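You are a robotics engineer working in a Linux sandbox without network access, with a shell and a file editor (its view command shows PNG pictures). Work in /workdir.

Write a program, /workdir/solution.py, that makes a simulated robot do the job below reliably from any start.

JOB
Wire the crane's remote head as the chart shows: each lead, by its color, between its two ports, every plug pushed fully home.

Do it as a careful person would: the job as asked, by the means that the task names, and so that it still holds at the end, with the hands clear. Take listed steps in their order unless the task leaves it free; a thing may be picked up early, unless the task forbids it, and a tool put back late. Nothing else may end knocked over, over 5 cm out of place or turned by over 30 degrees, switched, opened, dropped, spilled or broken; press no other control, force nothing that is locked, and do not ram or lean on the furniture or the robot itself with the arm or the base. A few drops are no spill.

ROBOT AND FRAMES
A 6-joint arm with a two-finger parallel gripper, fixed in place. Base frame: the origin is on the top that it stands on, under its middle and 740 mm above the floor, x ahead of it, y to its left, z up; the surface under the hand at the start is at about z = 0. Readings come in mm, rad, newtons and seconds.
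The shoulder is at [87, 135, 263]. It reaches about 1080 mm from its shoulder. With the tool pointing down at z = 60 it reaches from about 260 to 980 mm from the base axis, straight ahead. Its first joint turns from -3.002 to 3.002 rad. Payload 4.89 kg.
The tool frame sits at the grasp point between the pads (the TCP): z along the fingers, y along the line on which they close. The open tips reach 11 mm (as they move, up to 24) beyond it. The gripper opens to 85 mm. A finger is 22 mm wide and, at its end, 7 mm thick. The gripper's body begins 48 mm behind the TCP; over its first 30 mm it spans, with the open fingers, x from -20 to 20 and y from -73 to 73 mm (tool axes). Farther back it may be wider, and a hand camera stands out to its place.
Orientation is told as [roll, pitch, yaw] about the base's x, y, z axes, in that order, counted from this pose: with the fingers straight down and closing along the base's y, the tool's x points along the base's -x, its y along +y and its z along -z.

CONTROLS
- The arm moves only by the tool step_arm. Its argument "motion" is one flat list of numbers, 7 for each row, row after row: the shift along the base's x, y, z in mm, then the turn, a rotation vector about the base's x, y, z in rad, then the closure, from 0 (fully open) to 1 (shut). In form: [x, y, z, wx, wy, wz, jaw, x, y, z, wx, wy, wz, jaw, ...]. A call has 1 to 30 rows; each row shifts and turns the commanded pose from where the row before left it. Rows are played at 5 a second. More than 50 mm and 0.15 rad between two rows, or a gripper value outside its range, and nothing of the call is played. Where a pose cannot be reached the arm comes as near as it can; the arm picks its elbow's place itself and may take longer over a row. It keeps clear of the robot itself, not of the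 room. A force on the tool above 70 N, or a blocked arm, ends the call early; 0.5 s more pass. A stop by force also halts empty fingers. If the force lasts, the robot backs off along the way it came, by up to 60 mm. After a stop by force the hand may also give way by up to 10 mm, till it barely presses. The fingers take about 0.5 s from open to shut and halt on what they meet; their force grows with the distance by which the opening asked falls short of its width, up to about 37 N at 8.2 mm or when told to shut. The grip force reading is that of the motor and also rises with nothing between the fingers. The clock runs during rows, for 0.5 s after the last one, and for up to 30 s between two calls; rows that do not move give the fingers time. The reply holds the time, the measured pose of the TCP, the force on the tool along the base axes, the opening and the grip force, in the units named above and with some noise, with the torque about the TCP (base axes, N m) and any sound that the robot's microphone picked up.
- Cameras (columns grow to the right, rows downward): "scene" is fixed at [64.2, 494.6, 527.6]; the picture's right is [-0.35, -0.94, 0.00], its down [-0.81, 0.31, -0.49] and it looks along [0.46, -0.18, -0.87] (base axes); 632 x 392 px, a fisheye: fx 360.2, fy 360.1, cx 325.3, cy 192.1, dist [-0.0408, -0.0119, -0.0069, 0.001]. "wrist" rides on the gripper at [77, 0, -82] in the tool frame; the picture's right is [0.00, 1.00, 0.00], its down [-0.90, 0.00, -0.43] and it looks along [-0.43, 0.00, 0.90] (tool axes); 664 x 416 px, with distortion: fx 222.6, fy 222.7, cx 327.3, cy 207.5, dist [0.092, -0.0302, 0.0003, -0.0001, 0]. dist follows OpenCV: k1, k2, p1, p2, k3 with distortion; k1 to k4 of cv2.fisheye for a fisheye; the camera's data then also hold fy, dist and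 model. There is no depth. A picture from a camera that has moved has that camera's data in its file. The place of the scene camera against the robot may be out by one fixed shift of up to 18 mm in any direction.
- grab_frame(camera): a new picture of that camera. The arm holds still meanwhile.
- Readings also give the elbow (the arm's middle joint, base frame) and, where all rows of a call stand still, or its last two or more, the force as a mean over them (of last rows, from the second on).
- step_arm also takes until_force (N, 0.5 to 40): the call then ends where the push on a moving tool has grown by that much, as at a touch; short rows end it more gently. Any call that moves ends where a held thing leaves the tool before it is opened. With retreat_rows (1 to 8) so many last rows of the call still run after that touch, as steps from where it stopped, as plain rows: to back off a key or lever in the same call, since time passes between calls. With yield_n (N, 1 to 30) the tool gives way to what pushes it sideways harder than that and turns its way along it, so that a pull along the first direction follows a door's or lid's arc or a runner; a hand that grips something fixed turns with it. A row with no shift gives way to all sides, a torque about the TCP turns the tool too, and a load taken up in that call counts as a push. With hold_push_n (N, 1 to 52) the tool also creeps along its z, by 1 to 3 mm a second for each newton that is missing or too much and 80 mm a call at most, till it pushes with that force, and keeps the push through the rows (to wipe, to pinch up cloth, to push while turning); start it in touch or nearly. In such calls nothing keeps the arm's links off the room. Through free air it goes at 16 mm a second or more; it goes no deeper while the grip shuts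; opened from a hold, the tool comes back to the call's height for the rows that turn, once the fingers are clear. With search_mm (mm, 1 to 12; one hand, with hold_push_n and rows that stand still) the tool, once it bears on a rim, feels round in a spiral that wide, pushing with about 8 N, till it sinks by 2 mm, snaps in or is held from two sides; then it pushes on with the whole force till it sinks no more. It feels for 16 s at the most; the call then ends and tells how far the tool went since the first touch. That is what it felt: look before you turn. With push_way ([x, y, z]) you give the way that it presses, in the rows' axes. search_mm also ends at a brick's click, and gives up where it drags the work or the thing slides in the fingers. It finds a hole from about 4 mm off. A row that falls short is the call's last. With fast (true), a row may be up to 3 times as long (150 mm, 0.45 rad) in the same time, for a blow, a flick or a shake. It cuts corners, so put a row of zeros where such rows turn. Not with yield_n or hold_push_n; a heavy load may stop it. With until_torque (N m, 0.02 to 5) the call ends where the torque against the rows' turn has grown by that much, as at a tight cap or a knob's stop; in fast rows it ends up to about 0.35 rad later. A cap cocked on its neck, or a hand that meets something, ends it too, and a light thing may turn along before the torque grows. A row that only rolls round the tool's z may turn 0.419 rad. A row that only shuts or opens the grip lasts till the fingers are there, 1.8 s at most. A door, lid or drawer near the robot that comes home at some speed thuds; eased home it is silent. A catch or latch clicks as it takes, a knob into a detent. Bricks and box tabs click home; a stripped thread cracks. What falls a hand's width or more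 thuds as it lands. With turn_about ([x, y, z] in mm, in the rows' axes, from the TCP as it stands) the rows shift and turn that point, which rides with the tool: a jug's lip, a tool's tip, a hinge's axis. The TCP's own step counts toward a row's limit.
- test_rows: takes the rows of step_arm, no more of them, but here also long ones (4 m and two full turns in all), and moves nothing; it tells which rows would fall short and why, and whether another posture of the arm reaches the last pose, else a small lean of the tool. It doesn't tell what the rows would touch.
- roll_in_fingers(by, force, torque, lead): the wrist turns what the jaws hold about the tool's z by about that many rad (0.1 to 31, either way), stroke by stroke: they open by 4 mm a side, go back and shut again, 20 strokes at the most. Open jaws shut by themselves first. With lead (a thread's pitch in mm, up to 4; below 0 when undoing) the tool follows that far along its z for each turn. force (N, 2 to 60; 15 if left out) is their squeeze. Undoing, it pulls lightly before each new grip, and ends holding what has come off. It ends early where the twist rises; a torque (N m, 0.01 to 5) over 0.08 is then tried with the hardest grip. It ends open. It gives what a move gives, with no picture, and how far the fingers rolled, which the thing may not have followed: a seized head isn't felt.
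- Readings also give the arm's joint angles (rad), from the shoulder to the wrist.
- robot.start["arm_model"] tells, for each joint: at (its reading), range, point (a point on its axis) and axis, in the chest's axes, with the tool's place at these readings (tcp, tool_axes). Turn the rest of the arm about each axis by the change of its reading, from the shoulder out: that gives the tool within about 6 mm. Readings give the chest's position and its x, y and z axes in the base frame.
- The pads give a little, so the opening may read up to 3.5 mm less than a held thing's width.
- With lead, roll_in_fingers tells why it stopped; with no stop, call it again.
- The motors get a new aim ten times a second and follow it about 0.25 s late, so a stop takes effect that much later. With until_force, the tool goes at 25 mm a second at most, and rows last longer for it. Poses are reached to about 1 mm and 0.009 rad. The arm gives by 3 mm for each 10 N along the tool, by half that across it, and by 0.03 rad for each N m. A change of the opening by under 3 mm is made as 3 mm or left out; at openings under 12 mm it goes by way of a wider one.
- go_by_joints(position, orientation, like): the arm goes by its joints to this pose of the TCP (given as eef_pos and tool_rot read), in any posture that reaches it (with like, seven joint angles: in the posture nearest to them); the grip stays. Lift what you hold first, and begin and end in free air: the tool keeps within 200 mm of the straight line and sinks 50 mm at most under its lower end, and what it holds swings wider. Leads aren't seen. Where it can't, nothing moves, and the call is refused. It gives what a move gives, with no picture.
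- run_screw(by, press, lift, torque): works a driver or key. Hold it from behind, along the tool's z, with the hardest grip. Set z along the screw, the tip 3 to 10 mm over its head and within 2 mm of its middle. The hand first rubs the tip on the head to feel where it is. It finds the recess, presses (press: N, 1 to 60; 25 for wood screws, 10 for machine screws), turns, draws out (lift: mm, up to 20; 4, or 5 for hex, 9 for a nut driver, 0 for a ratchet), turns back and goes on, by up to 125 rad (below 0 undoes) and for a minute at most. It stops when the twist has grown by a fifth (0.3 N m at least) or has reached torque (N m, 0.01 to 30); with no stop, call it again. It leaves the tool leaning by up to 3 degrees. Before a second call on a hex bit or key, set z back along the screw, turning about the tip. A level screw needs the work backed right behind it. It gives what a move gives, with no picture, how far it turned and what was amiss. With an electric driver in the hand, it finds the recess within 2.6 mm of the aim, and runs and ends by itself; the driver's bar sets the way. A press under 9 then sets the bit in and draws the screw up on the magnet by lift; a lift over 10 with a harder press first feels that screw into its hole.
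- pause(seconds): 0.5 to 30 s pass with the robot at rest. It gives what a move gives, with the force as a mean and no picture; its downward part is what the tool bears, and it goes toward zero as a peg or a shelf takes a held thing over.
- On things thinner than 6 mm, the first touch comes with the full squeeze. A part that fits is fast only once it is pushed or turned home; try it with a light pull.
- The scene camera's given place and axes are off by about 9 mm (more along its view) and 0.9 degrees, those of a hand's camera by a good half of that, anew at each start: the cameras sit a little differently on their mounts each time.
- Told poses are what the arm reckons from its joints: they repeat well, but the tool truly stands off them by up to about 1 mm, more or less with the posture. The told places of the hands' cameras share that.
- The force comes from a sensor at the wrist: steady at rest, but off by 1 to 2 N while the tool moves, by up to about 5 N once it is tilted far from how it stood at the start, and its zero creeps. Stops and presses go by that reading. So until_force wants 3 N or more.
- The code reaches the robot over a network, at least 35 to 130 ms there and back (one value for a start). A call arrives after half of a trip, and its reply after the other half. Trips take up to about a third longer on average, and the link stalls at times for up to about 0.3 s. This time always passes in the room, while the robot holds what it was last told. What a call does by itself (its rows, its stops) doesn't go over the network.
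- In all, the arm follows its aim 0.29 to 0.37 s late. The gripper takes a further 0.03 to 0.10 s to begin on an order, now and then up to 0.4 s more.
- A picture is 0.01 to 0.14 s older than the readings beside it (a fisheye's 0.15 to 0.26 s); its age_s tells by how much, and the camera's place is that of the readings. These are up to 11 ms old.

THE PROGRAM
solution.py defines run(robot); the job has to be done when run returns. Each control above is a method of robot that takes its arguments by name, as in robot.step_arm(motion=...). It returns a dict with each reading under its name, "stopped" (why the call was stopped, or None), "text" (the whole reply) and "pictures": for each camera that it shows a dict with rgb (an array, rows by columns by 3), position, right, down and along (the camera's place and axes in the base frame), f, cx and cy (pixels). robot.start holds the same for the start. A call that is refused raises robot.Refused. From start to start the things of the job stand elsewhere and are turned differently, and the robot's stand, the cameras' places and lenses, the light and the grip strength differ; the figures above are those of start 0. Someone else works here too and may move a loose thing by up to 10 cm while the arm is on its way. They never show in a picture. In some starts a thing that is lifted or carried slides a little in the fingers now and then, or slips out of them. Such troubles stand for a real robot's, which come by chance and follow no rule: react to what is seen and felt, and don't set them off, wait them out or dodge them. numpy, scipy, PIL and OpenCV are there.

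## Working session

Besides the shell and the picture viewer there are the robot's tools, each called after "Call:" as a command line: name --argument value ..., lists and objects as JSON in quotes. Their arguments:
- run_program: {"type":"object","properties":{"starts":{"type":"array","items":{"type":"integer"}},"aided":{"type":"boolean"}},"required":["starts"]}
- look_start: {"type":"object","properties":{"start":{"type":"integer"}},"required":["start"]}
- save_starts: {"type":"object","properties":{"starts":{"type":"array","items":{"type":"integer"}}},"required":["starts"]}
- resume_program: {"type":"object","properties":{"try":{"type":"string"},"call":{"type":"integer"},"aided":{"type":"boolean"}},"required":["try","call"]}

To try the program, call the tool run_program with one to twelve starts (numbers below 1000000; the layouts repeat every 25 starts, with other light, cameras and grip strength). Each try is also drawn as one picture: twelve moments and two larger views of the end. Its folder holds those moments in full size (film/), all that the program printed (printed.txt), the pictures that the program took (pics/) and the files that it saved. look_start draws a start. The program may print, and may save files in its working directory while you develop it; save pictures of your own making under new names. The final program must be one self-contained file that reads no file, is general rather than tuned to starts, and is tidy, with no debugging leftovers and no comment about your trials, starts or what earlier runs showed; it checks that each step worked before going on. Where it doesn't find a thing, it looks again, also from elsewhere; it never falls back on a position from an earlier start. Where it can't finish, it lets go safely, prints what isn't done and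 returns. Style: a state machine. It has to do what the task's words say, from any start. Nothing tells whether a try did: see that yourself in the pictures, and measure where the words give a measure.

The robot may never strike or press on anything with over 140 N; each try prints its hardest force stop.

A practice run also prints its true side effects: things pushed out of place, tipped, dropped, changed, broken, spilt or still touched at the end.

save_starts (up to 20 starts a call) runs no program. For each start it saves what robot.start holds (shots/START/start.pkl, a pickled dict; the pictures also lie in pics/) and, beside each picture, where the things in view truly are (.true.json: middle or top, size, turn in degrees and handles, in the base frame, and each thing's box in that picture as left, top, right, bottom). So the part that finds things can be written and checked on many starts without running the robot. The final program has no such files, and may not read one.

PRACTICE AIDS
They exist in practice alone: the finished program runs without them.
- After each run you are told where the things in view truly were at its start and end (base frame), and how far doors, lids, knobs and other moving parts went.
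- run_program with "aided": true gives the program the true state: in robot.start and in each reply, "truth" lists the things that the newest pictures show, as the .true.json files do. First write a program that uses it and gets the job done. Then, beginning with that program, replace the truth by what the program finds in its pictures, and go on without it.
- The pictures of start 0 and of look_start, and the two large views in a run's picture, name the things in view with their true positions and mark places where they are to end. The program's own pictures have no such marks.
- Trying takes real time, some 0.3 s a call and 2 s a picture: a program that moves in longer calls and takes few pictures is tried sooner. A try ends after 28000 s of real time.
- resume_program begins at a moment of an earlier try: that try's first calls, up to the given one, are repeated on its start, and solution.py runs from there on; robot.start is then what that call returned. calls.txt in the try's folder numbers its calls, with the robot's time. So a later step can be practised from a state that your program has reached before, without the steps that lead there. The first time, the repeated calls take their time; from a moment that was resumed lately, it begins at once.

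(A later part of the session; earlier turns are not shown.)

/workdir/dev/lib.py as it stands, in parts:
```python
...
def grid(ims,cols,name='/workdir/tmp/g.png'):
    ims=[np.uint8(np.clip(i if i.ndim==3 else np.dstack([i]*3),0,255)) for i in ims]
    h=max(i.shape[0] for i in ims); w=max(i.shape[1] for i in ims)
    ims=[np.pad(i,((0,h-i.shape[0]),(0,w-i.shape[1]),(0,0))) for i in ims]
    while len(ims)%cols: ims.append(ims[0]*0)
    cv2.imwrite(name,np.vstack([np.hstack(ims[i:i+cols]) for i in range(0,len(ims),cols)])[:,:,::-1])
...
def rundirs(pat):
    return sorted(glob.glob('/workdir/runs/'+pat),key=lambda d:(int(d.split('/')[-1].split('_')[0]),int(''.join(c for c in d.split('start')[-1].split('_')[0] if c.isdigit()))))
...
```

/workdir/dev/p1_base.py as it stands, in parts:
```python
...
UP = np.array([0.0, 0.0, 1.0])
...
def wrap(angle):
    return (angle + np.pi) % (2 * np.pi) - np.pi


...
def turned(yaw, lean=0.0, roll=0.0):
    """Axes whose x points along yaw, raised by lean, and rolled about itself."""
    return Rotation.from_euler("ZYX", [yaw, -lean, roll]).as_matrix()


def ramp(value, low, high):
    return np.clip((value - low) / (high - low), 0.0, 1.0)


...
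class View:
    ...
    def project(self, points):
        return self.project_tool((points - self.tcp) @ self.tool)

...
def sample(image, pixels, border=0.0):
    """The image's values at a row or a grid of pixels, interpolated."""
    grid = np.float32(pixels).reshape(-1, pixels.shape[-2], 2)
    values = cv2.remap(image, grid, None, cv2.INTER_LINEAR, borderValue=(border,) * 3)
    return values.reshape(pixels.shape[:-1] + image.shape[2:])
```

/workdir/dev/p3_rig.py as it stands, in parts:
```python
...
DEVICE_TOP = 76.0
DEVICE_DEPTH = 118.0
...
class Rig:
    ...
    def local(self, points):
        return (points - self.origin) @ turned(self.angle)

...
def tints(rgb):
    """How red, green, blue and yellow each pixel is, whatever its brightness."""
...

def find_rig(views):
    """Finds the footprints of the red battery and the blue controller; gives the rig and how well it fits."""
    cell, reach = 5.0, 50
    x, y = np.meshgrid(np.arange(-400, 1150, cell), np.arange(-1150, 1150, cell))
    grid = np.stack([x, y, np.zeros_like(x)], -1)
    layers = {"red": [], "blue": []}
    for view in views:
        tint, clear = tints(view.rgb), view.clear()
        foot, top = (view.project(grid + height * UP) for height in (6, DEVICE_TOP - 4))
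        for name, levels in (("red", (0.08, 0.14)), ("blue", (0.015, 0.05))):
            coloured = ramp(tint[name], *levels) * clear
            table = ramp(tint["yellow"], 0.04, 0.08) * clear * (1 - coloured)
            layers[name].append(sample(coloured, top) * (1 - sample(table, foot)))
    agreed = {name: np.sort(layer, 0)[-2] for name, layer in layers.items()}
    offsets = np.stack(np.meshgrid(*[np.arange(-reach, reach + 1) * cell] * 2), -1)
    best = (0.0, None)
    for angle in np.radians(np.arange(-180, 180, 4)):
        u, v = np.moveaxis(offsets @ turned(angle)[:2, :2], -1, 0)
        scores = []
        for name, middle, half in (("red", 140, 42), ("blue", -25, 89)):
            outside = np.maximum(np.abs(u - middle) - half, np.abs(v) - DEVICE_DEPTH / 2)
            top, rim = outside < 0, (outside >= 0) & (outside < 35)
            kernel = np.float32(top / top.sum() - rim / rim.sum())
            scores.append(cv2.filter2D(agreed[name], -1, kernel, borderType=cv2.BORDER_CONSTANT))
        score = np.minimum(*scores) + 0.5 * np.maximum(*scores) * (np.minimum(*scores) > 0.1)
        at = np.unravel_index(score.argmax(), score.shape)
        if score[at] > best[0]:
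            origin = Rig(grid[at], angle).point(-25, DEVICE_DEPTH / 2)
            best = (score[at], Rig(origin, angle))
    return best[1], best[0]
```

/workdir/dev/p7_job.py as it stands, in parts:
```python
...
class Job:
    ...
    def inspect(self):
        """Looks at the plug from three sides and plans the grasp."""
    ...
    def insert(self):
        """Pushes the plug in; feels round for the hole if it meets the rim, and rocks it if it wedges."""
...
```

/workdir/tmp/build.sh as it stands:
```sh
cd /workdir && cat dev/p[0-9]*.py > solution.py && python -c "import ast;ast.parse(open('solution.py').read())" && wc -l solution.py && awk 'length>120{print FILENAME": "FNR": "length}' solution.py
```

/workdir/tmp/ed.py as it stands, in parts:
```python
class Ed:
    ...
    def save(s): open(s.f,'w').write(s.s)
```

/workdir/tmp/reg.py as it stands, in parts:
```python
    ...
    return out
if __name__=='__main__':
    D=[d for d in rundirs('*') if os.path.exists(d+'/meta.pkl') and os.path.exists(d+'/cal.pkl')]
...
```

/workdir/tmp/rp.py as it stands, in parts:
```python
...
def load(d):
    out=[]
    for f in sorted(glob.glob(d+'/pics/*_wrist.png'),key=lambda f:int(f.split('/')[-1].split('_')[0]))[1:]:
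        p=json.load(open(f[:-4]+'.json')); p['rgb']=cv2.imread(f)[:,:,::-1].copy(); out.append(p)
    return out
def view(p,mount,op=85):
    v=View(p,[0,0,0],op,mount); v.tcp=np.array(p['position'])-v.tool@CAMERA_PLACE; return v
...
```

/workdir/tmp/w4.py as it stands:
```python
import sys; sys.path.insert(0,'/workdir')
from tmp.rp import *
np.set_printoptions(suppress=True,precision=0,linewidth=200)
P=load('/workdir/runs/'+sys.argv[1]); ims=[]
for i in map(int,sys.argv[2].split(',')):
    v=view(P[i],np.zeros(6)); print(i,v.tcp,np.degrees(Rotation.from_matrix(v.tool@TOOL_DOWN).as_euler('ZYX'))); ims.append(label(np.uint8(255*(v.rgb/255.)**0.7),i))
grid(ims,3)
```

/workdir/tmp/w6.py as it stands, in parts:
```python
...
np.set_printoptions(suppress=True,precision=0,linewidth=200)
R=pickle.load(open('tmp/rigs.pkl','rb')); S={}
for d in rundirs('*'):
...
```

Call:
run_program --starts '[620,379,602,381,310,2,6,22,7,12,1,21]'

```text
start 620: the program ran to its end; ended at 36 s after 19 calls; force stops 0; side effects: none; picture: runs/087_start620/film.png
truly, at the start (base frame, mm): red lead middle [682.0, 269.0, 5.0]; red plug middle [587.0, 322.0, 7.0], turned 65.0 degrees; red plug middle [565.0, 275.0, 7.0], turned 65.0 degrees; green lead middle [816.0, 358.0, 3.0]; green plug middle [704.0, 427.0, 7.0], turned 70.0 degrees; green plug middle [686.0, 379.0, 7.0], turned 70.0 degrees; blue lead middle [330.0, 379.0, 4.0]; blue plug middle [444.0, 436.0, 7.0], turned -83.0 degrees; blue plug middle [465.0, 387.0, 7.0], turned -79.0 degrees; white lead middle [372.0, 352.0, 3.0]; white plug middle [486.0, 333.0, 7.0], turned -113.0 degrees; white plug middle [465.0, 285.0, 7.0], turned -113.0 degrees
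truly, at the end (base frame, mm): red lead middle [682.0, 269.0, 5.0]; red plug middle [587.0, 322.0, 7.0], turned 65.0 degrees; red plug middle [565.0, 275.0, 7.0], turned 65.0 degrees; green lead middle [816.0, 358.0, 3.0]; green plug middle [704.0, 427.0, 7.0], turned 70.0 degrees; green plug middle [686.0, 379.0, 7.0], turned 70.0 degrees; blue lead middle [330.0, 379.0, 4.0]; blue plug middle [444.0, 436.0, 7.0], turned -83.0 degrees; blue plug middle [465.0, 387.0, 7.0], turned -79.0 degrees; white lead middle [372.0, 352.0, 3.0]; white plug middle [486.0, 333.0, 7.0], turned -113.0 degrees; white plug middle [465.0, 285.0, 7.0], turned -113.0 degrees; wiring chart middle [605.0, -14.0, 183.0], turned 178.0 degrees

start 379: the program ran to its end; ended at 32 s after 19 calls; force stops 0; side effects: none; picture: runs/087_start379/film.png
truly, at the start (base frame, mm): red lead middle [827.0, 310.0, 3.0]; red plug middle [735.0, 379.0, 7.0], turned 66.0 degrees; red plug middle [714.0, 331.0, 7.0], turned 66.0 degrees; green lead middle [711.0, 384.0, 3.0]; green plug middle [582.0, 410.0, 7.0], turned 90.0 degrees; green plug middle [582.0, 358.0, 7.0], turned 90.0 degrees; blue lead middle [261.0, 356.0, 3.0]; blue plug middle [389.0, 387.0, 7.0], turned -88.0 degrees; blue plug middle [391.0, 335.0, 7.0], turned -88.0 degrees; white lead middle [400.0, 334.0, 3.0]; white plug middle [514.0, 349.0, 7.0], turned -96.0 degrees; white plug middle [509.0, 298.0, 7.0], turned -95.0 degrees; wiring chart middle [541.0, -20.0, 183.0], turned 180.0 degrees
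truly, at the end (base frame, mm): red lead middle [827.0, 310.0, 3.0]; red plug middle [735.0, 379.0, 7.0], turned 66.0 degrees; red plug middle [714.0, 331.0, 7.0], turned 66.0 degrees; green lead middle [711.0, 384.0, 3.0]; green plug middle [582.0, 410.0, 7.0], turned 90.0 degrees; green plug middle [582.0, 358.0, 7.0], turned 90.0 degrees; blue lead middle [261.0, 356.0, 3.0]; blue plug middle [389.0, 387.0, 7.0], turned -88.0 degrees; blue plug middle [391.0, 335.0, 7.0], turned -88.0 degrees; white lead middle [400.0, 334.0, 3.0]; white plug middle [514.0, 349.0, 7.0], turned -96.0 degrees; white plug middle [509.0, 298.0, 7.0], turned -95.0 degrees; wiring chart middle [541.0, -20.0, 183.0], turned 180.0 degrees

start 602: the program ran to its end; ended at 33 s after 19 calls; force stops 0; side effects: none; picture: runs/087_start602/film.png
truly, at the start (base frame, mm): red lead middle [761.0, 302.0, 4.0]; red plug middle [663.0, 362.0, 7.0], turned 72.0 degrees; red plug middle [646.0, 313.0, 7.0], turned 71.0 degrees; green lead middle [650.0, 358.0, 3.0]; green plug middle [538.0, 428.0, 7.0], turned 69.0 degrees; green plug middle [520.0, 380.0, 7.0], turned 69.0 degrees; blue lead middle [312.0, 393.0, 4.0]; blue plug middle [427.0, 451.0, 7.0], turned -77.0 degrees; blue plug middle [445.0, 401.0, 7.0], turned -73.0 degrees; white lead middle [271.0, 357.0, 4.0]; white plug middle [382.0, 320.0, 7.0], turned -117.0 degrees; white plug middle [352.0, 281.0, 7.0], turned -120.0 degrees; wiring chart middle [520.0, -19.0, 183.0], turned 180.0 degrees
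truly, at the end (base frame, mm): red lead middle [761.0, 302.0, 4.0]; red plug middle [663.0, 362.0, 7.0], turned 72.0 degrees; red plug middle [646.0, 313.0, 7.0], turned 71.0 degrees; green lead middle [650.0, 358.0, 3.0]; green plug middle [538.0, 428.0, 7.0], turned 69.0 degrees; green plug middle [520.0, 380.0, 7.0], turned 69.0 degrees; blue lead middle [312.0, 393.0, 4.0]; blue plug middle [427.0, 451.0, 7.0], turned -77.0 degrees; blue plug middle [445.0, 401.0, 7.0], turned -73.0 degrees; white lead middle [271.0, 357.0, 4.0]; white plug middle [382.0, 320.0, 7.0], turned -117.0 degrees; white plug middle [352.0, 281.0, 7.0], turned -120.0 degrees; wiring chart middle [520.0, -19.0, 183.0], turned 180.0 degrees

start 381: the program ran to its end; ended at 31 s after 19 calls; force stops 0; side effects: none; picture: runs/087_start381/film.png
truly, at the start (base frame, mm): red lead middle [823.0, -366.0, 3.0]; red plug middle [720.0, -315.0, 7.0], turned 77.0 degrees; red plug middle [708.0, -365.0, 7.0], turned 77.0 degrees; green lead middle [603.0, -272.0, 3.0]; green plug middle [565.0, -152.0, 7.0], turned 20.0 degrees; green plug middle [516.0, -170.0, 7.0], turned 20.0 degrees; blue lead middle [547.0, 113.0, 3.0]; blue plug middle [612.0, -1.0, 7.0], turned -162.0 degrees; blue plug middle [563.0, -17.0, 7.0], turned -162.0 degrees; white lead middle [411.0, 11.0, 3.0]; white plug middle [507.0, -53.0, 7.0], turned -137.0 degrees; white plug middle [469.0, -88.0, 7.0], turned -137.0 degrees; wiring chart middle [319.0, -416.0, 183.0], turned 135.0 degrees
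truly, at the end (base frame, mm): red lead middle [823.0, -366.0, 3.0]; red plug middle [720.0, -315.0, 7.0], turned 77.0 degrees; red plug middle [708.0, -365.0, 7.0], turned 77.0 degrees; green lead middle [603.0, -272.0, 3.0]; green plug middle [565.0, -152.0, 7.0], turned 20.0 degrees; green plug middle [516.0, -170.0, 7.0], turned 20.0 degrees; blue lead middle [547.0, 113.0, 3.0]; blue plug middle [612.0, -1.0, 7.0], turned -162.0 degrees; blue plug middle [563.0, -17.0, 7.0], turned -162.0 degrees; white lead middle [411.0, 11.0, 3.0]; white plug middle [507.0, -53.0, 7.0], turned -137.0 degrees; white plug middle [469.0, -88.0, 7.0], turned -137.0 degrees

start 310: the program ran to its end; ended at 33 s after 19 calls; force stops 0; side effects: none; picture: runs/087_start310/film.png
truly, at the start (base frame, mm): red lead middle [293.0, -830.0, 3.0]; red plug middle [363.0, -744.0, 7.0], turned -33.0 degrees; red plug middle [320.0, -716.0, 7.0], turned -33.0 degrees; green lead middle [350.0, -709.0, 7.0]; green plug middle [334.0, -639.0, 7.0], turned -28.0 degrees; green plug middle [288.0, -614.0, 7.0], turned -28.0 degrees; blue lead middle [449.0, -298.0, 3.0]; blue plug middle [450.0, -429.0, 7.0], turned 169.0 degrees; blue plug middle [399.0, -419.0, 7.0], turned 169.0 degrees; white lead middle [389.0, -459.0, 3.0]; white plug middle [359.0, -570.0, 6.0], turned 152.0 degrees; white plug middle [313.0, -546.0, 6.0], turned 152.0 degrees; wiring chart middle [-16.0, -544.0, 183.0], turned 88.0 degrees
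truly, at the end (base frame, mm): red lead middle [293.0, -830.0, 3.0]; red plug middle [363.0, -744.0, 7.0], turned -33.0 degrees; red plug middle [320.0, -716.0, 7.0], turned -33.0 degrees; green lead middle [350.0, -709.0, 7.0]; green plug middle [334.0, -639.0, 7.0], turned -28.0 degrees; green plug middle [288.0, -614.0, 7.0], turned -28.0 degrees; blue lead middle [449.0, -298.0, 3.0]; blue plug middle [450.0, -429.0, 7.0], turned 169.0 degrees; blue plug middle [399.0, -419.0, 7.0], turned 169.0 degrees; white lead middle [389.0, -459.0, 3.0]; white plug middle [359.0, -570.0, 6.0], turned 152.0 degrees; white plug middle [313.0, -546.0, 6.0], turned 152.0 degrees

start 2: the program ran to its end; ended at 31 s after 19 calls; force stops 0; side effects: none; picture: runs/087_start2/film.png
truly, at the start (base frame, mm): red lead middle [760.0, 303.0, 4.0]; red plug middle [663.0, 363.0, 7.0], turned 72.0 degrees; red plug middle [645.0, 313.0, 7.0], turned 71.0 degrees; green lead middle [649.0, 358.0, 3.0]; green plug middle [538.0, 429.0, 7.0], turned 69.0 degrees; green plug middle [520.0, 380.0, 7.0], turned 69.0 degrees; blue lead middle [312.0, 393.0, 4.0]; blue plug middle [427.0, 451.0, 7.0], turned -77.0 degrees; blue plug middle [445.0, 402.0, 7.0], turned -73.0 degrees; white lead middle [270.0, 358.0, 4.0]; white plug middle [382.0, 320.0, 7.0], turned -117.0 degrees; white plug middle [352.0, 281.0, 7.0], turned -120.0 degrees; wiring chart middle [520.0, -18.0, 183.0], turned -180.0 degrees
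truly, at the end (base frame, mm): red lead middle [760.0, 303.0, 4.0]; red plug middle [663.0, 363.0, 7.0], turned 72.0 degrees; red plug middle [645.0, 313.0, 7.0], turned 71.0 degrees; green lead middle [649.0, 358.0, 3.0]; green plug middle [538.0, 429.0, 7.0], turned 69.0 degrees; green plug middle [520.0, 380.0, 7.0], turned 69.0 degrees; blue lead middle [312.0, 393.0, 4.0]; blue plug middle [427.0, 451.0, 7.0], turned -77.0 degrees; blue plug middle [445.0, 402.0, 7.0], turned -73.0 degrees; white lead middle [270.0, 358.0, 4.0]; white plug middle [382.0, 320.0, 7.0], turned -117.0 degrees; white plug middle [352.0, 281.0, 7.0], turned -120.0 degrees; wiring chart middle [520.0, -18.0, 183.0], turned -180.0 degrees

start 6: the program ran to its end; ended at 30 s after 19 calls; force stops 0; side effects: none; picture: runs/087_start6/film.png
truly, at the start (base frame, mm): red lead middle [823.0, -366.0, 3.0]; red plug middle [720.0, -315.0, 7.0], turned 77.0 degrees; red plug middle [708.0, -365.0, 7.0], turned 77.0 degrees; green lead middle [603.0, -272.0, 3.0]; green plug middle [565.0, -152.0, 7.0], turned 20.0 degrees; green plug middle [516.0, -170.0, 7.0], turned 20.0 degrees; blue lead middle [547.0, 113.0, 3.0]; blue plug middle [612.0, -1.0, 7.0], turned -162.0 degrees; blue plug middle [563.0, -18.0, 7.0], turned -162.0 degrees; white lead middle [411.0, 10.0, 3.0]; white plug middle [507.0, -53.0, 7.0], turned -137.0 degrees; white plug middle [469.0, -89.0, 7.0], turned -137.0 degrees
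truly, at the end (base frame, mm): red lead middle [823.0, -366.0, 3.0]; red plug middle [720.0, -315.0, 7.0], turned 77.0 degrees; red plug middle [708.0, -365.0, 7.0], turned 77.0 degrees; green lead middle [603.0, -272.0, 3.0]; green plug middle [565.0, -152.0, 7.0], turned 20.0 degrees; green plug middle [516.0, -170.0, 7.0], turned 20.0 degrees; blue lead middle [547.0, 113.0, 3.0]; blue plug middle [612.0, -1.0, 7.0], turned -162.0 degrees; blue plug middle [563.0, -18.0, 7.0], turned -162.0 degrees; white lead middle [411.0, 10.0, 3.0]; white plug middle [507.0, -53.0, 7.0], turned -137.0 degrees; white plug middle [469.0, -89.0, 7.0], turned -137.0 degrees

start 22: the program ran to its end; ended at 34 s after 19 calls; force stops 0; side effects: none; picture: runs/087_start22/film.png
truly, at the start (base frame, mm): red lead middle [363.0, -764.0, 3.0]; red plug middle [344.0, -647.0, 7.0], turned 36.0 degrees; red plug middle [302.0, -678.0, 7.0], turned 36.0 degrees; green lead middle [421.0, -855.0, 3.0]; green plug middle [466.0, -731.0, 7.0], turned -9.0 degrees; green plug middle [415.0, -723.0, 7.0], turned -9.0 degrees; blue lead middle [401.0, -346.0, 4.0]; blue plug middle [404.0, -478.0, 7.0], turned 170.0 degrees; blue plug middle [353.0, -469.0, 7.0], turned 168.0 degrees; white lead middle [366.0, -458.0, 3.0]; white plug middle [383.0, -572.0, 7.0], turned 175.0 degrees; white plug middle [332.0, -568.0, 7.0], turned 175.0 degrees
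truly, at the end (base frame, mm): red lead middle [363.0, -764.0, 3.0]; red plug middle [344.0, -647.0, 7.0], turned 36.0 degrees; red plug middle [302.0, -678.0, 7.0], turned 36.0 degrees; green lead middle [421.0, -855.0, 3.0]; green plug middle [415.0, -723.0, 7.0], turned -9.0 degrees; blue lead middle [401.0, -346.0, 4.0]; blue plug middle [404.0, -478.0, 7.0], turned 170.0 degrees; blue plug middle [353.0, -469.0, 7.0], turned 168.0 degrees; white lead middle [366.0, -458.0, 3.0]; white plug middle [383.0, -572.0, 7.0], turned 175.0 degrees; white plug middle [332.0, -568.0, 7.0], turned 175.0 degrees

start 7: the program ran to its end; ended at 31 s after 19 calls; force stops 0; side effects: none; picture: runs/087_start7/film.png
truly, at the start (base frame, mm): red lead middle [328.0, -823.0, 4.0]; red plug middle [376.0, -717.0, 7.0], turned -15.0 degrees; red plug middle [328.0, -710.0, 7.0], turned -13.0 degrees; green lead middle [370.0, -813.0, 4.0]; green plug middle [472.0, -736.0, 7.0], turned -39.0 degrees; green plug middle [436.0, -695.0, 7.0], turned -37.0 degrees; blue lead middle [461.0, -383.0, 3.0]; blue plug middle [403.0, -501.0, 7.0], turned 142.0 degrees; blue plug middle [362.0, -469.0, 7.0], turned 142.0 degrees; white lead middle [296.0, -454.0, 3.0]; white plug middle [351.0, -555.0, 7.0], turned -165.0 degrees; white plug middle [301.0, -569.0, 7.0], turned -165.0 degrees
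truly, at the end (base frame, mm): red lead middle [328.0, -823.0, 4.0]; red plug middle [376.0, -717.0, 7.0], turned -15.0 degrees; red plug middle [328.0, -710.0, 7.0], turned -13.0 degrees; green lead middle [370.0, -813.0, 4.0]; green plug middle [472.0, -736.0, 7.0], turned -39.0 degrees; green plug middle [436.0, -695.0, 7.0], turned -37.0 degrees; blue lead middle [461.0, -383.0, 3.0]; blue plug middle [403.0, -501.0, 7.0], turned 142.0 degrees; blue plug middle [362.0, -469.0, 7.0], turned 142.0 degrees; white lead middle [296.0, -454.0, 3.0]; white plug middle [351.0, -555.0, 7.0], turned -165.0 degrees; white plug middle [301.0, -569.0, 7.0], turned -165.0 degrees

start 12: the program ran to its end; ended at 32 s after 19 calls; force stops 0; side effects: none; picture: runs/087_start12/film.png
truly, at the start (base frame, mm): red lead middle [189.0, -778.0, 3.0]; green lead middle [295.0, -681.0, 3.0]; green plug middle [319.0, -554.0, 7.0], turned -4.0 degrees; blue lead middle [436.0, -482.0, 3.0]; blue plug middle [428.0, -613.0, 7.0], turned 165.0 degrees; blue plug middle [377.0, -599.0, 7.0], turned 165.0 degrees; white lead middle [223.0, -293.0, 3.0]; white plug middle [224.0, -408.0, 7.0], turned 167.0 degrees; white plug middle [173.0, -397.0, 7.0], turned 167.0 degrees
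truly, at the end (base frame, mm): red lead middle [189.0, -778.0, 3.0]; green lead middle [295.0, -681.0, 3.0]; green plug middle [319.0, -554.0, 7.0], turned -4.0 degrees; blue lead middle [436.0, -482.0, 3.0]; blue plug middle [428.0, -613.0, 7.0], turned 165.0 degrees; blue plug middle [377.0, -599.0, 7.0], turned 165.0 degrees; white lead middle [223.0, -293.0, 3.0]; white plug middle [224.0, -408.0, 7.0], turned 167.0 degrees; white plug middle [173.0, -397.0, 7.0], turned 167.0 degrees

start 1: the program ran to its end; ended at 33 s after 19 calls; force stops 0; side effects: none; picture: runs/087_start1/film.png
truly, at the start (base frame, mm): red lead middle [246.0, -721.0, 3.0]; red plug middle [238.0, -606.0, 7.0], turned 17.0 degrees; red plug middle [188.0, -622.0, 7.0], turned 17.0 degrees; green lead middle [394.0, -791.0, 3.0]; green plug middle [392.0, -659.0, 7.0], turned 12.0 degrees; green plug middle [341.0, -670.0, 7.0], turned 12.0 degrees; blue lead middle [323.0, -379.0, 3.0]; blue plug middle [301.0, -508.0, 7.0], turned 159.0 degrees; blue plug middle [253.0, -490.0, 7.0], turned 159.0 degrees; white lead middle [335.0, -470.0, 10.0]; white plug middle [349.0, -583.0, 7.0], turned 169.0 degrees; white plug middle [298.0, -573.0, 7.0], turned 169.0 degrees
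truly, at the end (base frame, mm): red lead middle [246.0, -721.0, 3.0]; red plug middle [238.0, -606.0, 7.0], turned 17.0 degrees; red plug middle [188.0, -622.0, 7.0], turned 17.0 degrees; green lead middle [394.0, -791.0, 3.0]; green plug middle [392.0, -659.0, 7.0], turned 12.0 degrees; green plug middle [341.0, -670.0, 7.0], turned 12.0 degrees; blue lead middle [323.0, -379.0, 3.0]; blue plug middle [301.0, -508.0, 7.0], turned 159.0 degrees; blue plug middle [253.0, -490.0, 7.0], turned 159.0 degrees; white lead middle [335.0, -470.0, 10.0]; white plug middle [349.0, -583.0, 7.0], turned 169.0 degrees; white plug middle [298.0, -573.0, 7.0], turned 169.0 degrees

start 21: the program ran to its end; ended at 36 s after 19 calls; force stops 0; side effects: none; picture: runs/087_start21/film.png
truly, at the start (base frame, mm): red lead middle [766.0, 287.0, 3.0]; red plug middle [664.0, 335.0, 7.0], turned 75.0 degrees; red plug middle [650.0, 285.0, 7.0], turned 75.0 degrees; green lead middle [691.0, 365.0, 3.0]; green plug middle [586.0, 436.0, 7.0], turned 59.0 degrees; green plug middle [559.0, 391.0, 7.0], turned 59.0 degrees; blue lead middle [291.0, 346.0, 4.0]; blue plug middle [374.0, 446.0, 7.0], turned -55.0 degrees; blue plug middle [409.0, 407.0, 7.0], turned -50.0 degrees; white lead middle [264.0, 309.0, 6.0]; white plug middle [378.0, 339.0, 7.0], turned -84.0 degrees; white plug middle [373.0, 286.0, 7.0], turned -86.0 degrees
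truly, at the end (base frame, mm): red lead middle [766.0, 287.0, 3.0]; red plug middle [664.0, 335.0, 7.0], turned 75.0 degrees; red plug middle [650.0, 285.0, 7.0], turned 75.0 degrees; green lead middle [691.0, 365.0, 3.0]; green plug middle [586.0, 436.0, 7.0], turned 59.0 degrees; green plug middle [559.0, 391.0, 7.0], turned 59.0 degrees; blue lead middle [291.0, 346.0, 4.0]; blue plug middle [374.0, 446.0, 7.0], turned -55.0 degrees; blue plug middle [409.0, 407.0, 7.0], turned -50.0 degrees; white lead middle [264.0, 309.0, 6.0]; white plug middle [378.0, 339.0, 7.0], turned -84.0 degrees; white plug middle [373.0, 286.0, 7.0], turned -86.0 degrees; wiring chart middle [520.0, -18.0, 183.0], turned -180.0 degrees
```

```bash
cd /workdir && sh tmp/build.sh && cat runs/087*/printed.txt | head -5; cat > tmp/w7.py <<'E'
import sys; sys.path.insert(0,'/workdir')
from tmp.rp import *
import inspect
np.set_printoptions(suppress=True,precision=0,linewidth=200)
R=pickle.load(open('tmp/rigs.pkl','rb'))
src=inspect.getsource(find_rig) if False else open('dev/p3_rig.py').read()
src=src[src.index('def find_rig'):].replace('def find_rig(views):','def fr(views,blue):').replace('(0.015, 0.05)','blue')
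exec(src)
LV=[(0.015,0.05),(-0.015,0.015),(-0.045,-0.015)]
def show(V,true):
    s=''
    for lv in LV:
        r,sc=fr(V,lv); e=np.linalg.norm((r.origin-true.origin)[:2]) if r else 9999
        s+=' %.2f%s'%(sc,'  ' if e<50 and abs(wrap(r.angle-true.angle))<0.3 else 'X ')
    return s
if __name__=='__main__':
  for d in sorted(glob.glob('runs/087*')):
    n=int(d.split('start')[-1]); true=Rig(*R[n%25]); V=[view(p,np.zeros(6)) for p in load(d)]
    print('%4d'%n,'%-14s'%true.local(V[0].tcp)[:2],'start',show(V[:4],true),'fixed',show(V[4:],true),'all',show(V,true),flush=True)
E
time python tmp/w7.py
```

```text
1793 solution.py
   1 [-213.  182.]  start  1.17   1.19   1.16   fixed  1.09   1.12   1.09   all  1.19   1.19   1.11  
  12 [-713.  480.]  start  0.01X  0.03X  0.03X  fixed  0.97   1.02   1.01   all  1.06   1.07   1.05  
   2 [-166.  -87.]  start  1.14   1.13   1.12   fixed  1.15   1.15   1.14   all  1.17   1.16   1.15  
  21 [-348.  144.]  start  1.14   1.14   1.13   fixed  1.14   1.16   1.16   all  1.10   1.08   1.06  
  22 [-206.  195.]  start  1.17   1.16   1.13   fixed  0.63   0.59   0.54   all  1.14   1.07   0.97  
 310 [-250.  133.]  start  1.12   1.13   1.12   fixed  0.46   0.46   0.42   all  1.13   1.11   1.03  
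 379 [-246.  -37.]  start  0.90   0.91   0.92   fixed  1.06   1.10   1.11   all  1.08   1.11   1.11  
 381 [-43. -13.]    start  1.02   1.02   1.01   fixed  0.98   0.97   0.91   all  0.96   0.96   0.89  
   6 [-172.  210.]  start  1.21   1.21   1.21   fixed  1.11   1.08   1.01   all  1.00   0.97   0.90  
 602 [-108.   33.]  start  1.13   1.14   1.15   fixed  1.11   1.13   1.13   all  1.14   1.15   1.15  
 620 [-392.  235.]  start  0.01X  0.02X  0.08X  fixed  0.94   1.01   1.03   all  0.96   1.01   1.03  
   7 [-389.  188.]  start  1.18   1.14   1.11   fixed  0.63   0.62   0.57   all  1.12   1.09   0.98  
real	1m34.356s
user	1m33.578s
sys	0m2.062s
```

```bash
cd /workdir && cat > tmp/w8.py <<'E'
import sys; sys.path.insert(0,'/workdir')
from tmp.w7 import *
cv2.setNumThreads(1)
def load4(d):
    out=[]
    for f in sorted(glob.glob(d+'/pics/*_wrist.png'),key=lambda f:int(f.split('/')[-1].split('_')[0]))[1:7]:
        p=json.load(open(f[:-4]+'.json')); p['rgb']=cv2.imread(f)[:,:,::-1].copy(); out.append(view(p,np.zeros(6)))
    return out
D={}
for d in rundirs('*'):
    if 31<=int(d.split('/')[-1][:3])<=84:
        n=int(d.split('start')[-1])
        if n not in D: D[n]=d
res=[]
for n,d in sorted(D.items())[int(sys.argv[1])::2]:
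    V=load4(d)
    if len(V)<6 or np.linalg.norm(V[0].tcp-[520,0,520])>10: continue
    true=Rig(*R[n%25]); row=[n]
    for lv in ((0.015,0.05),(-0.02,0.02)):
        r,sc=fr(V[:4],lv); ok=r is not None and np.linalg.norm((r.origin-true.origin)[:2])<50 and abs(wrap(r.angle-true.angle))<0.3
        row+=[sc,ok]
    r,sc=fr(V[4:6],(-0.02,0.02)); row+=[sc,r is not None and np.linalg.norm((r.origin-true.origin)[:2])<30]
    res.append(row)
pickle.dump(res,open('tmp/w8_%s.pkl'%sys.argv[1],'wb'))
E
(python tmp/w8.py 0 & python tmp/w8.py 1; wait); python - <<'E'
import pickle,numpy as np
np.set_printoptions(suppress=True,precision=2,linewidth=200)
r=np.array(pickle.load(open('/workdir/tmp/w8_0.pkl','rb'))+pickle.load(open('/workdir/tmp/w8_1.pkl','rb')),float)
print(len(r))
for c in (1,3,5):
    print(c,'ok',r[:,c+1].sum(),'pct',np.percentile(r[:,c],[0,2,10,50]))
    print(r[np.argsort(r[:,c])[:5]])
    print('wrong',r[r[:,c+1]==0])
E
python tmp/w4.py 087_start620 0,1,2,3 >/dev/null
```

```text
183
1 ok 179.0 pct [0.03 0.43 0.61 0.77]
[[620.     0.03   1.     0.67   1.     0.     0.  ]
 [379.     0.19   0.     0.86   1.     0.04   0.  ]
 [130.     0.27   0.     0.33   0.     1.14   1.  ]
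 [ 26.     0.42   1.     0.73   1.     0.93   1.  ]
 [250.     0.43   0.     0.79   1.     1.13   1.  ]]
wrong [[ 23.     0.57   0.     0.59   0.     1.19   1.  ]
 [130.     0.27   0.     0.33   0.     1.14   1.  ]
 [250.     0.43   0.     0.79   1.     1.13   1.  ]
 [379.     0.19   0.     0.86   1.     0.04   0.  ]]
3 ok 181.0 pct [0.33 0.59 0.65 0.83]
[[130.     0.27   0.     0.33   0.     1.14   1.  ]
 [147.     0.59   1.     0.55   1.     1.04   1.  ]
 [435.     0.62   1.     0.58   1.     1.19   1.  ]
 [ 23.     0.57   0.     0.59   0.     1.19   1.  ]
 [363.     0.62   1.     0.59   1.     1.16   1.  ]]
wrong [[ 23.     0.57   0.     0.59   0.     1.19   1.  ]
 [130.     0.27   0.     0.33   0.     1.14   1.  ]]
5 ok 181.0 pct [0.   0.95 1.1  1.21]
[[620.     0.03   1.     0.67   1.     0.     0.  ]
 [379.     0.19   0.     0.86   1.     0.04   0.  ]
 [352.     1.13   1.     1.1    1.     0.76   1.  ]
 [ 26.     0.42   1.     0.73   1.     0.93   1.  ]
 [272.     0.69   1.     0.68   1.     0.96   1.  ]]
wrong [[379.     0.19   0.     0.86   1.     0.04   0.  ]
 [620.     0.03   1.     0.67   1.     0.     0.  ]]
```

View /workdir/tmp/g.png

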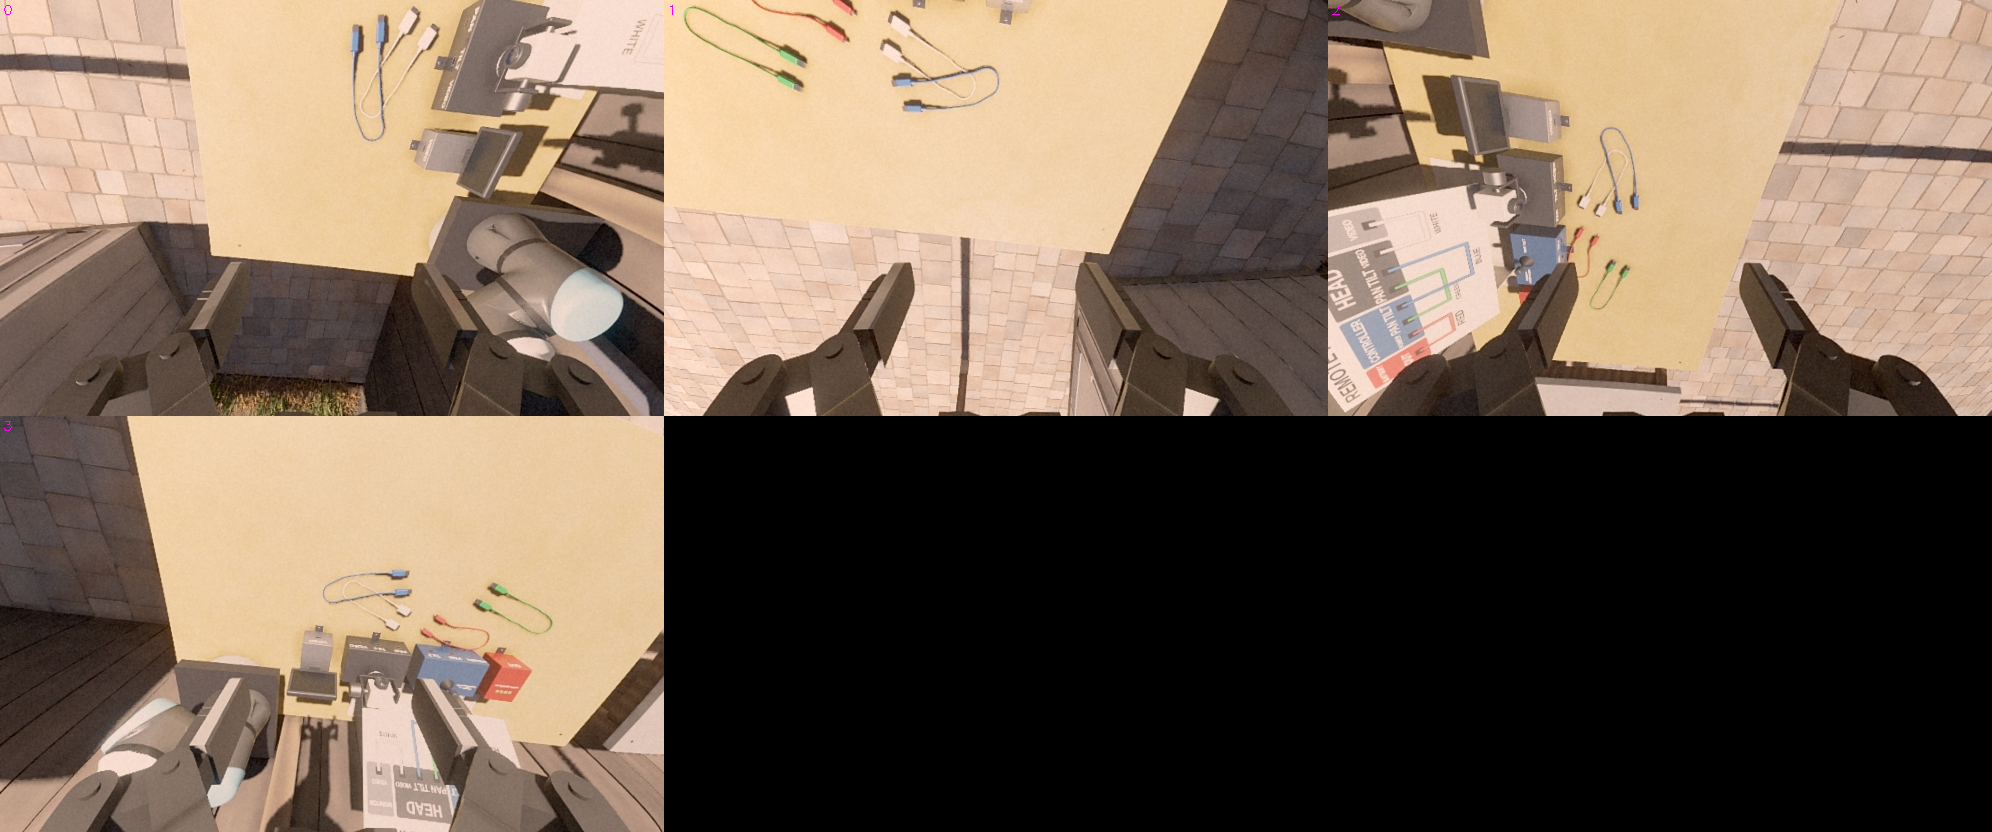

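```bash
cd /workdir && cat > tmp/w9.py <<'E'
import sys; sys.path.insert(0,'/workdir')
from tmp.w7 import *
def load4(d):
    out=[]
    for f in sorted(glob.glob(d+'/pics/*_wrist.png'),key=lambda f:int(f.split('/')[-1].split('_')[0]))[1:7]:
        p=json.load(open(f[:-4]+'.json')); p['rgb']=cv2.imread(f)[:,:,::-1].copy(); out.append(view(p,np.zeros(6)))
    return out
ims=[]
for n in (23,130,250):
    d=[d for d in rundirs('*') if 31<=int(d.split('/')[-1][:3])<=84 and int(d.split('start')[-1])==n][0]
    V=load4(d); true=Rig(*R[n%25])
    for lv in ((0.015,0.05),(-0.02,0.02)):
        r,sc=fr(V[:4],lv); print(d[-12:],lv,round(sc,2),true.local(r.origin),np.degrees(wrap(r.angle-true.angle)).round())
    ims+=[cv2.resize(v.rgb,None,fx=.7,fy=.7,interpolation=cv2.INTER_AREA) for v in V[:4]]
grid(ims,4)
E
python tmp/w9.py
```

```text
/031_start23 (0.015, 0.05) 0.57 [-58.   5.   0.] -2.0
/031_start23 (-0.02, 0.02) 0.59 [-58.   5.   0.] -2.0
037_start130 (0.015, 0.05) 0.27 [  21. -291.   -0.] -0.0
037_start130 (-0.02, 0.02) 0.33 [  32. -226.   -0.] 72.0
045_start250 (0.015, 0.05) 0.43 [  19. -213.   -1.] 0.0
045_start250 (-0.02, 0.02) 0.79 [-11.  -8.  -1.] 0.0
```

View /workdir/tmp/g.png

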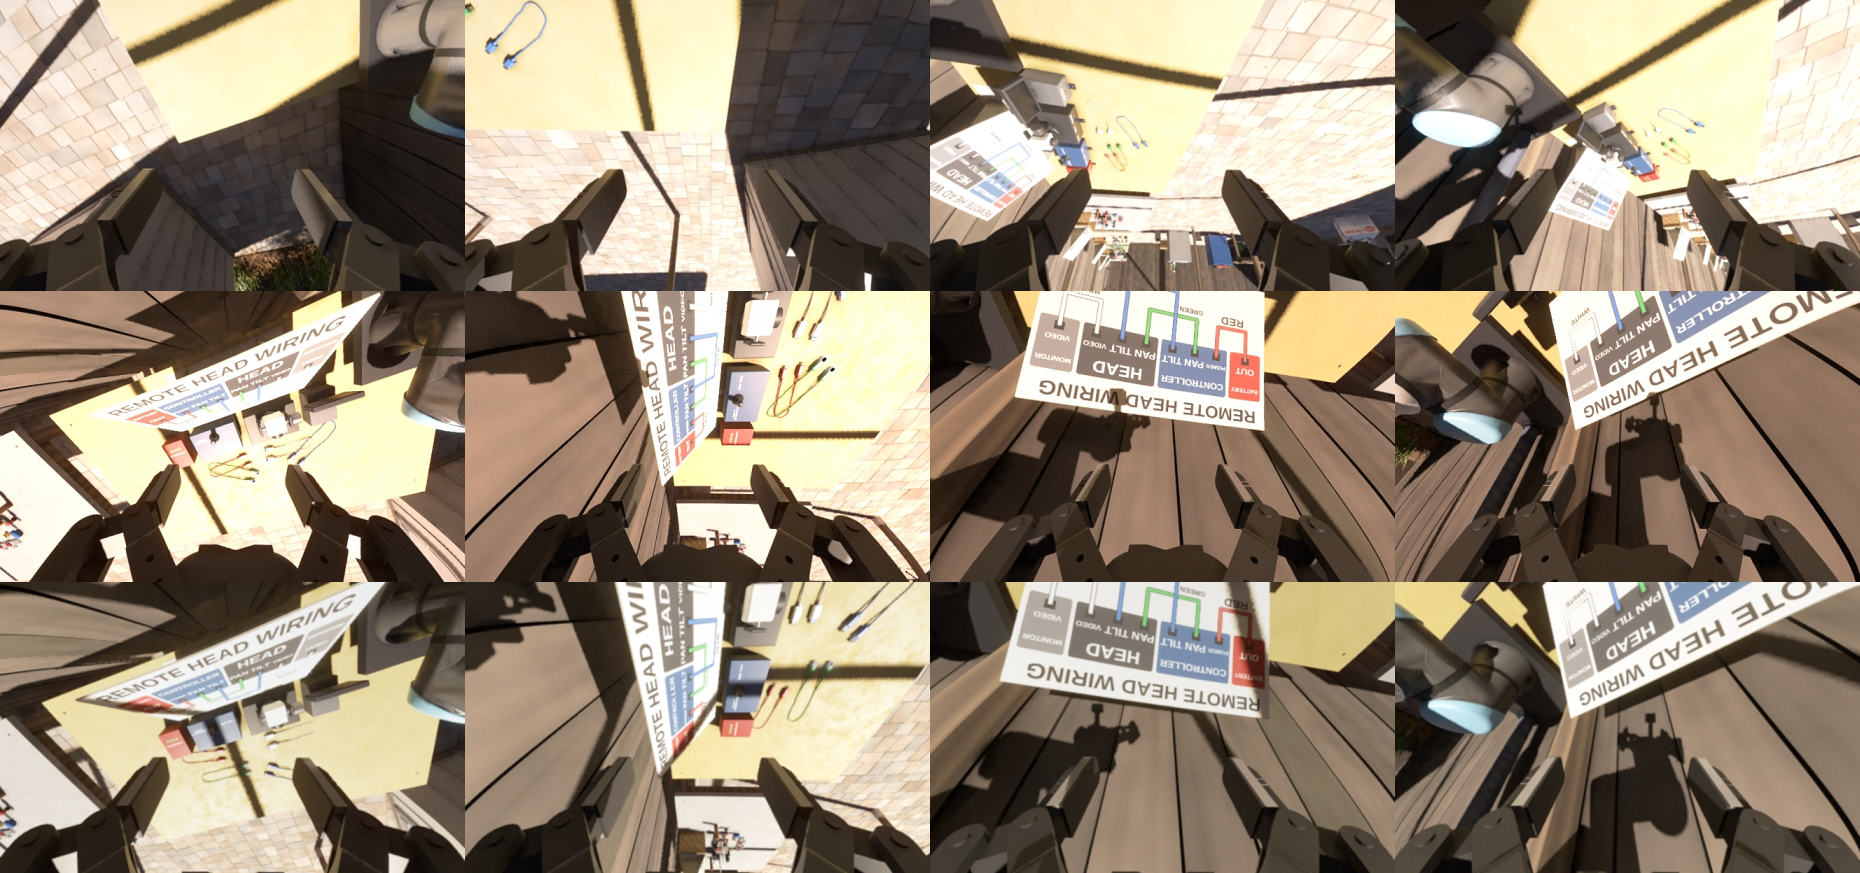

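```bash
cd /workdir && cat > tmp/e1.py <<'E'
import sys; sys.path.insert(0,'/workdir')
from tmp.ed import Ed
e=Ed('dev/p3_rig.py')
e.rep('def find_rig(views):','        at = np.unravel_index(score.argmax()','''def find_rig(views):
    """Finds the footprints of the red battery and the blue controller; gives the rig and how well it fits.

    There must be table in front of them, which tells them from their likenesses on the chart.
    """
    cell, reach = 5.0, 50
    x, y = np.meshgrid(np.arange(-400, 1150, cell), np.arange(-1150, 1150, cell))
    grid = np.stack([x, y, np.zeros_like(x)], -1)
    layers = {"red": [], "blue": [], "table": []}
    for view in views:
        tint, clear = tints(view.rgb), view.clear()
        foot, top = (view.project(grid + height * UP) for height in (6, DEVICE_TOP - 4))
        for name, levels in (("red", (0.08, 0.14)), ("blue", (-0.02, 0.02))):
            coloured = ramp(tint[name], *levels) * clear
            table = ramp(tint["yellow"], 0.04, 0.08) * clear * (1 - coloured)
            layers[name].append(sample(coloured, top) * (1 - sample(table, foot)))
        layers["table"].append(sample(ramp(tint["yellow"], 0.02, 0.05) * clear, foot))
    agreed = {name: np.sort(layer, 0)[-2] for name, layer in layers.items()}
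    offsets = np.stack(np.meshgrid(*[np.arange(-reach, reach + 1) * cell] * 2), -1)

    def mean_over(name, area):
        return cv2.filter2D(agreed[name], -1, np.float32(area / area.sum()), borderType=cv2.BORDER_CONSTANT)

    best = (0.0, None)
    for angle in np.radians(np.arange(-180, 180, 4)):
        u, v = np.moveaxis(offsets @ turned(angle)[:2, :2], -1, 0)
        scores = []
        for name, middle, half in (("red", 140, 42), ("blue", -25, 89)):
            outside = np.maximum(np.abs(u - middle) - half, np.abs(v) - DEVICE_DEPTH / 2)
            scores.append(mean_over(name, outside < 0) - mean_over(name, (outside >= 0) & (outside < 35)))
        score = np.minimum(*scores) + 0.5 * np.maximum(*scores) * (np.minimum(*scores) > 0.1)
        score *= ramp(mean_over("table", (np.abs(u) < 150) & (np.abs(v - 145) < 45)), 0.2, 0.5)
''')
e.save()
E
python tmp/e1.py && cat > tmp/w10.py <<'E'
import sys; sys.path.insert(0,'/workdir')
from tmp.rp import *
cv2.setNumThreads(1)
np.set_printoptions(suppress=True,precision=2,linewidth=200)
R=pickle.load(open('tmp/rigs.pkl','rb'))
def loadn(d,k):
    out=[]
    for f in sorted(glob.glob(d+'/pics/*_wrist.png'),key=lambda f:int(f.split('/')[-1].split('_')[0]))[1:k+1]:
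        p=json.load(open(f[:-4]+'.json')); p['rgb']=cv2.imread(f)[:,:,::-1].copy(); out.append(view(p,np.zeros(6)))
    return out
def ev(V,n):
    true=Rig(*R[n%25]); r,sc=find_rig(V)
    return '%.2f%s'%(sc,'  ' if r and np.linalg.norm((r.origin-true.origin)[:2])<70 and abs(wrap(r.angle-true.angle))<0.3 else 'X ')
if __name__=='__main__':
    for d in sorted(glob.glob('runs/087*')):
        n=int(d.split('start')[-1]); V=loadn(d,9); t=time.time(); print(n,ev(V[:4],n),ev(V[4:],n),ev(V,n),round(time.time()-t,1),flush=True)
    for n in (23,130,250,620,379,26,147,435,352,272):
        d=[d for d in rundirs('*') if 31<=int(d.split('/')[-1][:3])<=84 and int(d.split('start')[-1])==n][0]
        V=loadn(d,6); print(n,ev(V[:4],n),ev(V[4:],n),flush=True)
E
head -12 dev/lib.py; python tmp/w10.py
```

```text
import glob,os,pickle,sys
for _f in sorted(glob.glob('/workdir/dev/p[0-9]*.py')):
    exec(compile(open(_f).read(),_f,'exec'))
def oldviews(d):
    out=[]
    for f in sorted(glob.glob(f'{d}/e*.pkl'),key=lambda f:int(f.split('/e')[-1][:-4])):
        o=pickle.load(open(f,'rb'))
        if 'wrist' in o['pictures']:
            v=View(o['pictures']['wrist'],o['reading']['eef_pos'],o['reading']['grip_width'],np.zeros(6)); v.truth=o.get('truth'); out.append(v)
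    return out
def grid(ims,cols,name='/workdir/tmp/g.png'):
    ims=[np.uint8(np.clip(i if i.ndim==3 else np.dstack([i]*3),0,255)) for i in ims]
1 1.18   1.12   1.18   5.7
12 0.00X  1.02   1.07   5.8
2 1.13   1.15   1.16   5.9
21 1.14   1.16   1.08   6.4
22 1.15   0.59   1.07   6.4
310 1.13   0.46   1.11   6.1
379 0.91   1.10   1.10   6.1
381 1.03   0.97   0.96   5.9
6 1.21   1.08   0.97   5.9
602 1.14   1.13   1.15   6.2
620 0.02X  1.01   1.01   6.3
7 1.14   0.62   1.08   6.5
23 0.59   1.19  
130 0.33X  0.12X 
250 0.79   1.13  
620 0.67   0.00X 
379 0.86   0.04X 
26 0.73   0.93  
147 0.55   1.04  
435 0.58   1.19  
352 1.10   0.76  
272 0.68   0.96  
```

```bash
cd /workdir && cat > tmp/w11.py <<'E'
import sys; sys.path.insert(0,'/workdir')
from tmp.w10 import *
D={}
for d in rundirs('*'):
    if 31<=int(d.split('/')[-1][:3])<=84: D.setdefault(int(d.split('start')[-1]),d)
for n,d in sorted(D.items())[int(sys.argv[1])::2]:
    V=loadn(d,6)
    if len(V)<6 or np.linalg.norm(V[0].tcp-[520,0,520])>10: continue
    print(ev(V[:4],n),ev(V[4:],n),n,flush=True)
E
(python tmp/w11.py 0 > tmp/o0.txt & python tmp/w11.py 1 > tmp/o1.txt; wait); cat tmp/o0.txt tmp/o1.txt > tmp/o.txt; wc -l < tmp/o.txt; sort -n tmp/o.txt | head -6; echo; sort -k2 -n tmp/o.txt | head -8; echo; grep X tmp/o.txt
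```

```text
183
0.22X  1.13   615
0.33X  0.12X  130
0.55   1.04   147
0.58   0.98   509
0.58   1.19   435
0.59   1.16   363

0.67   0.00X  620
0.86   0.04X  379
0.33X  0.12X  130
1.10   0.76   352
0.73   0.93   26
0.68   0.96   272
0.58   0.98   509
1.08   0.99   506

0.33X  0.12X  130
0.22X  1.13   615
0.86   0.04X  379
0.67   0.00X  620
```

```bash
cd /workdir && python tmp/w4.py 084_start615 0,1,2,3,4,5 | tail -1
```

```text
5 [ 386. -658.  459.] [178. -15.   0.]
```

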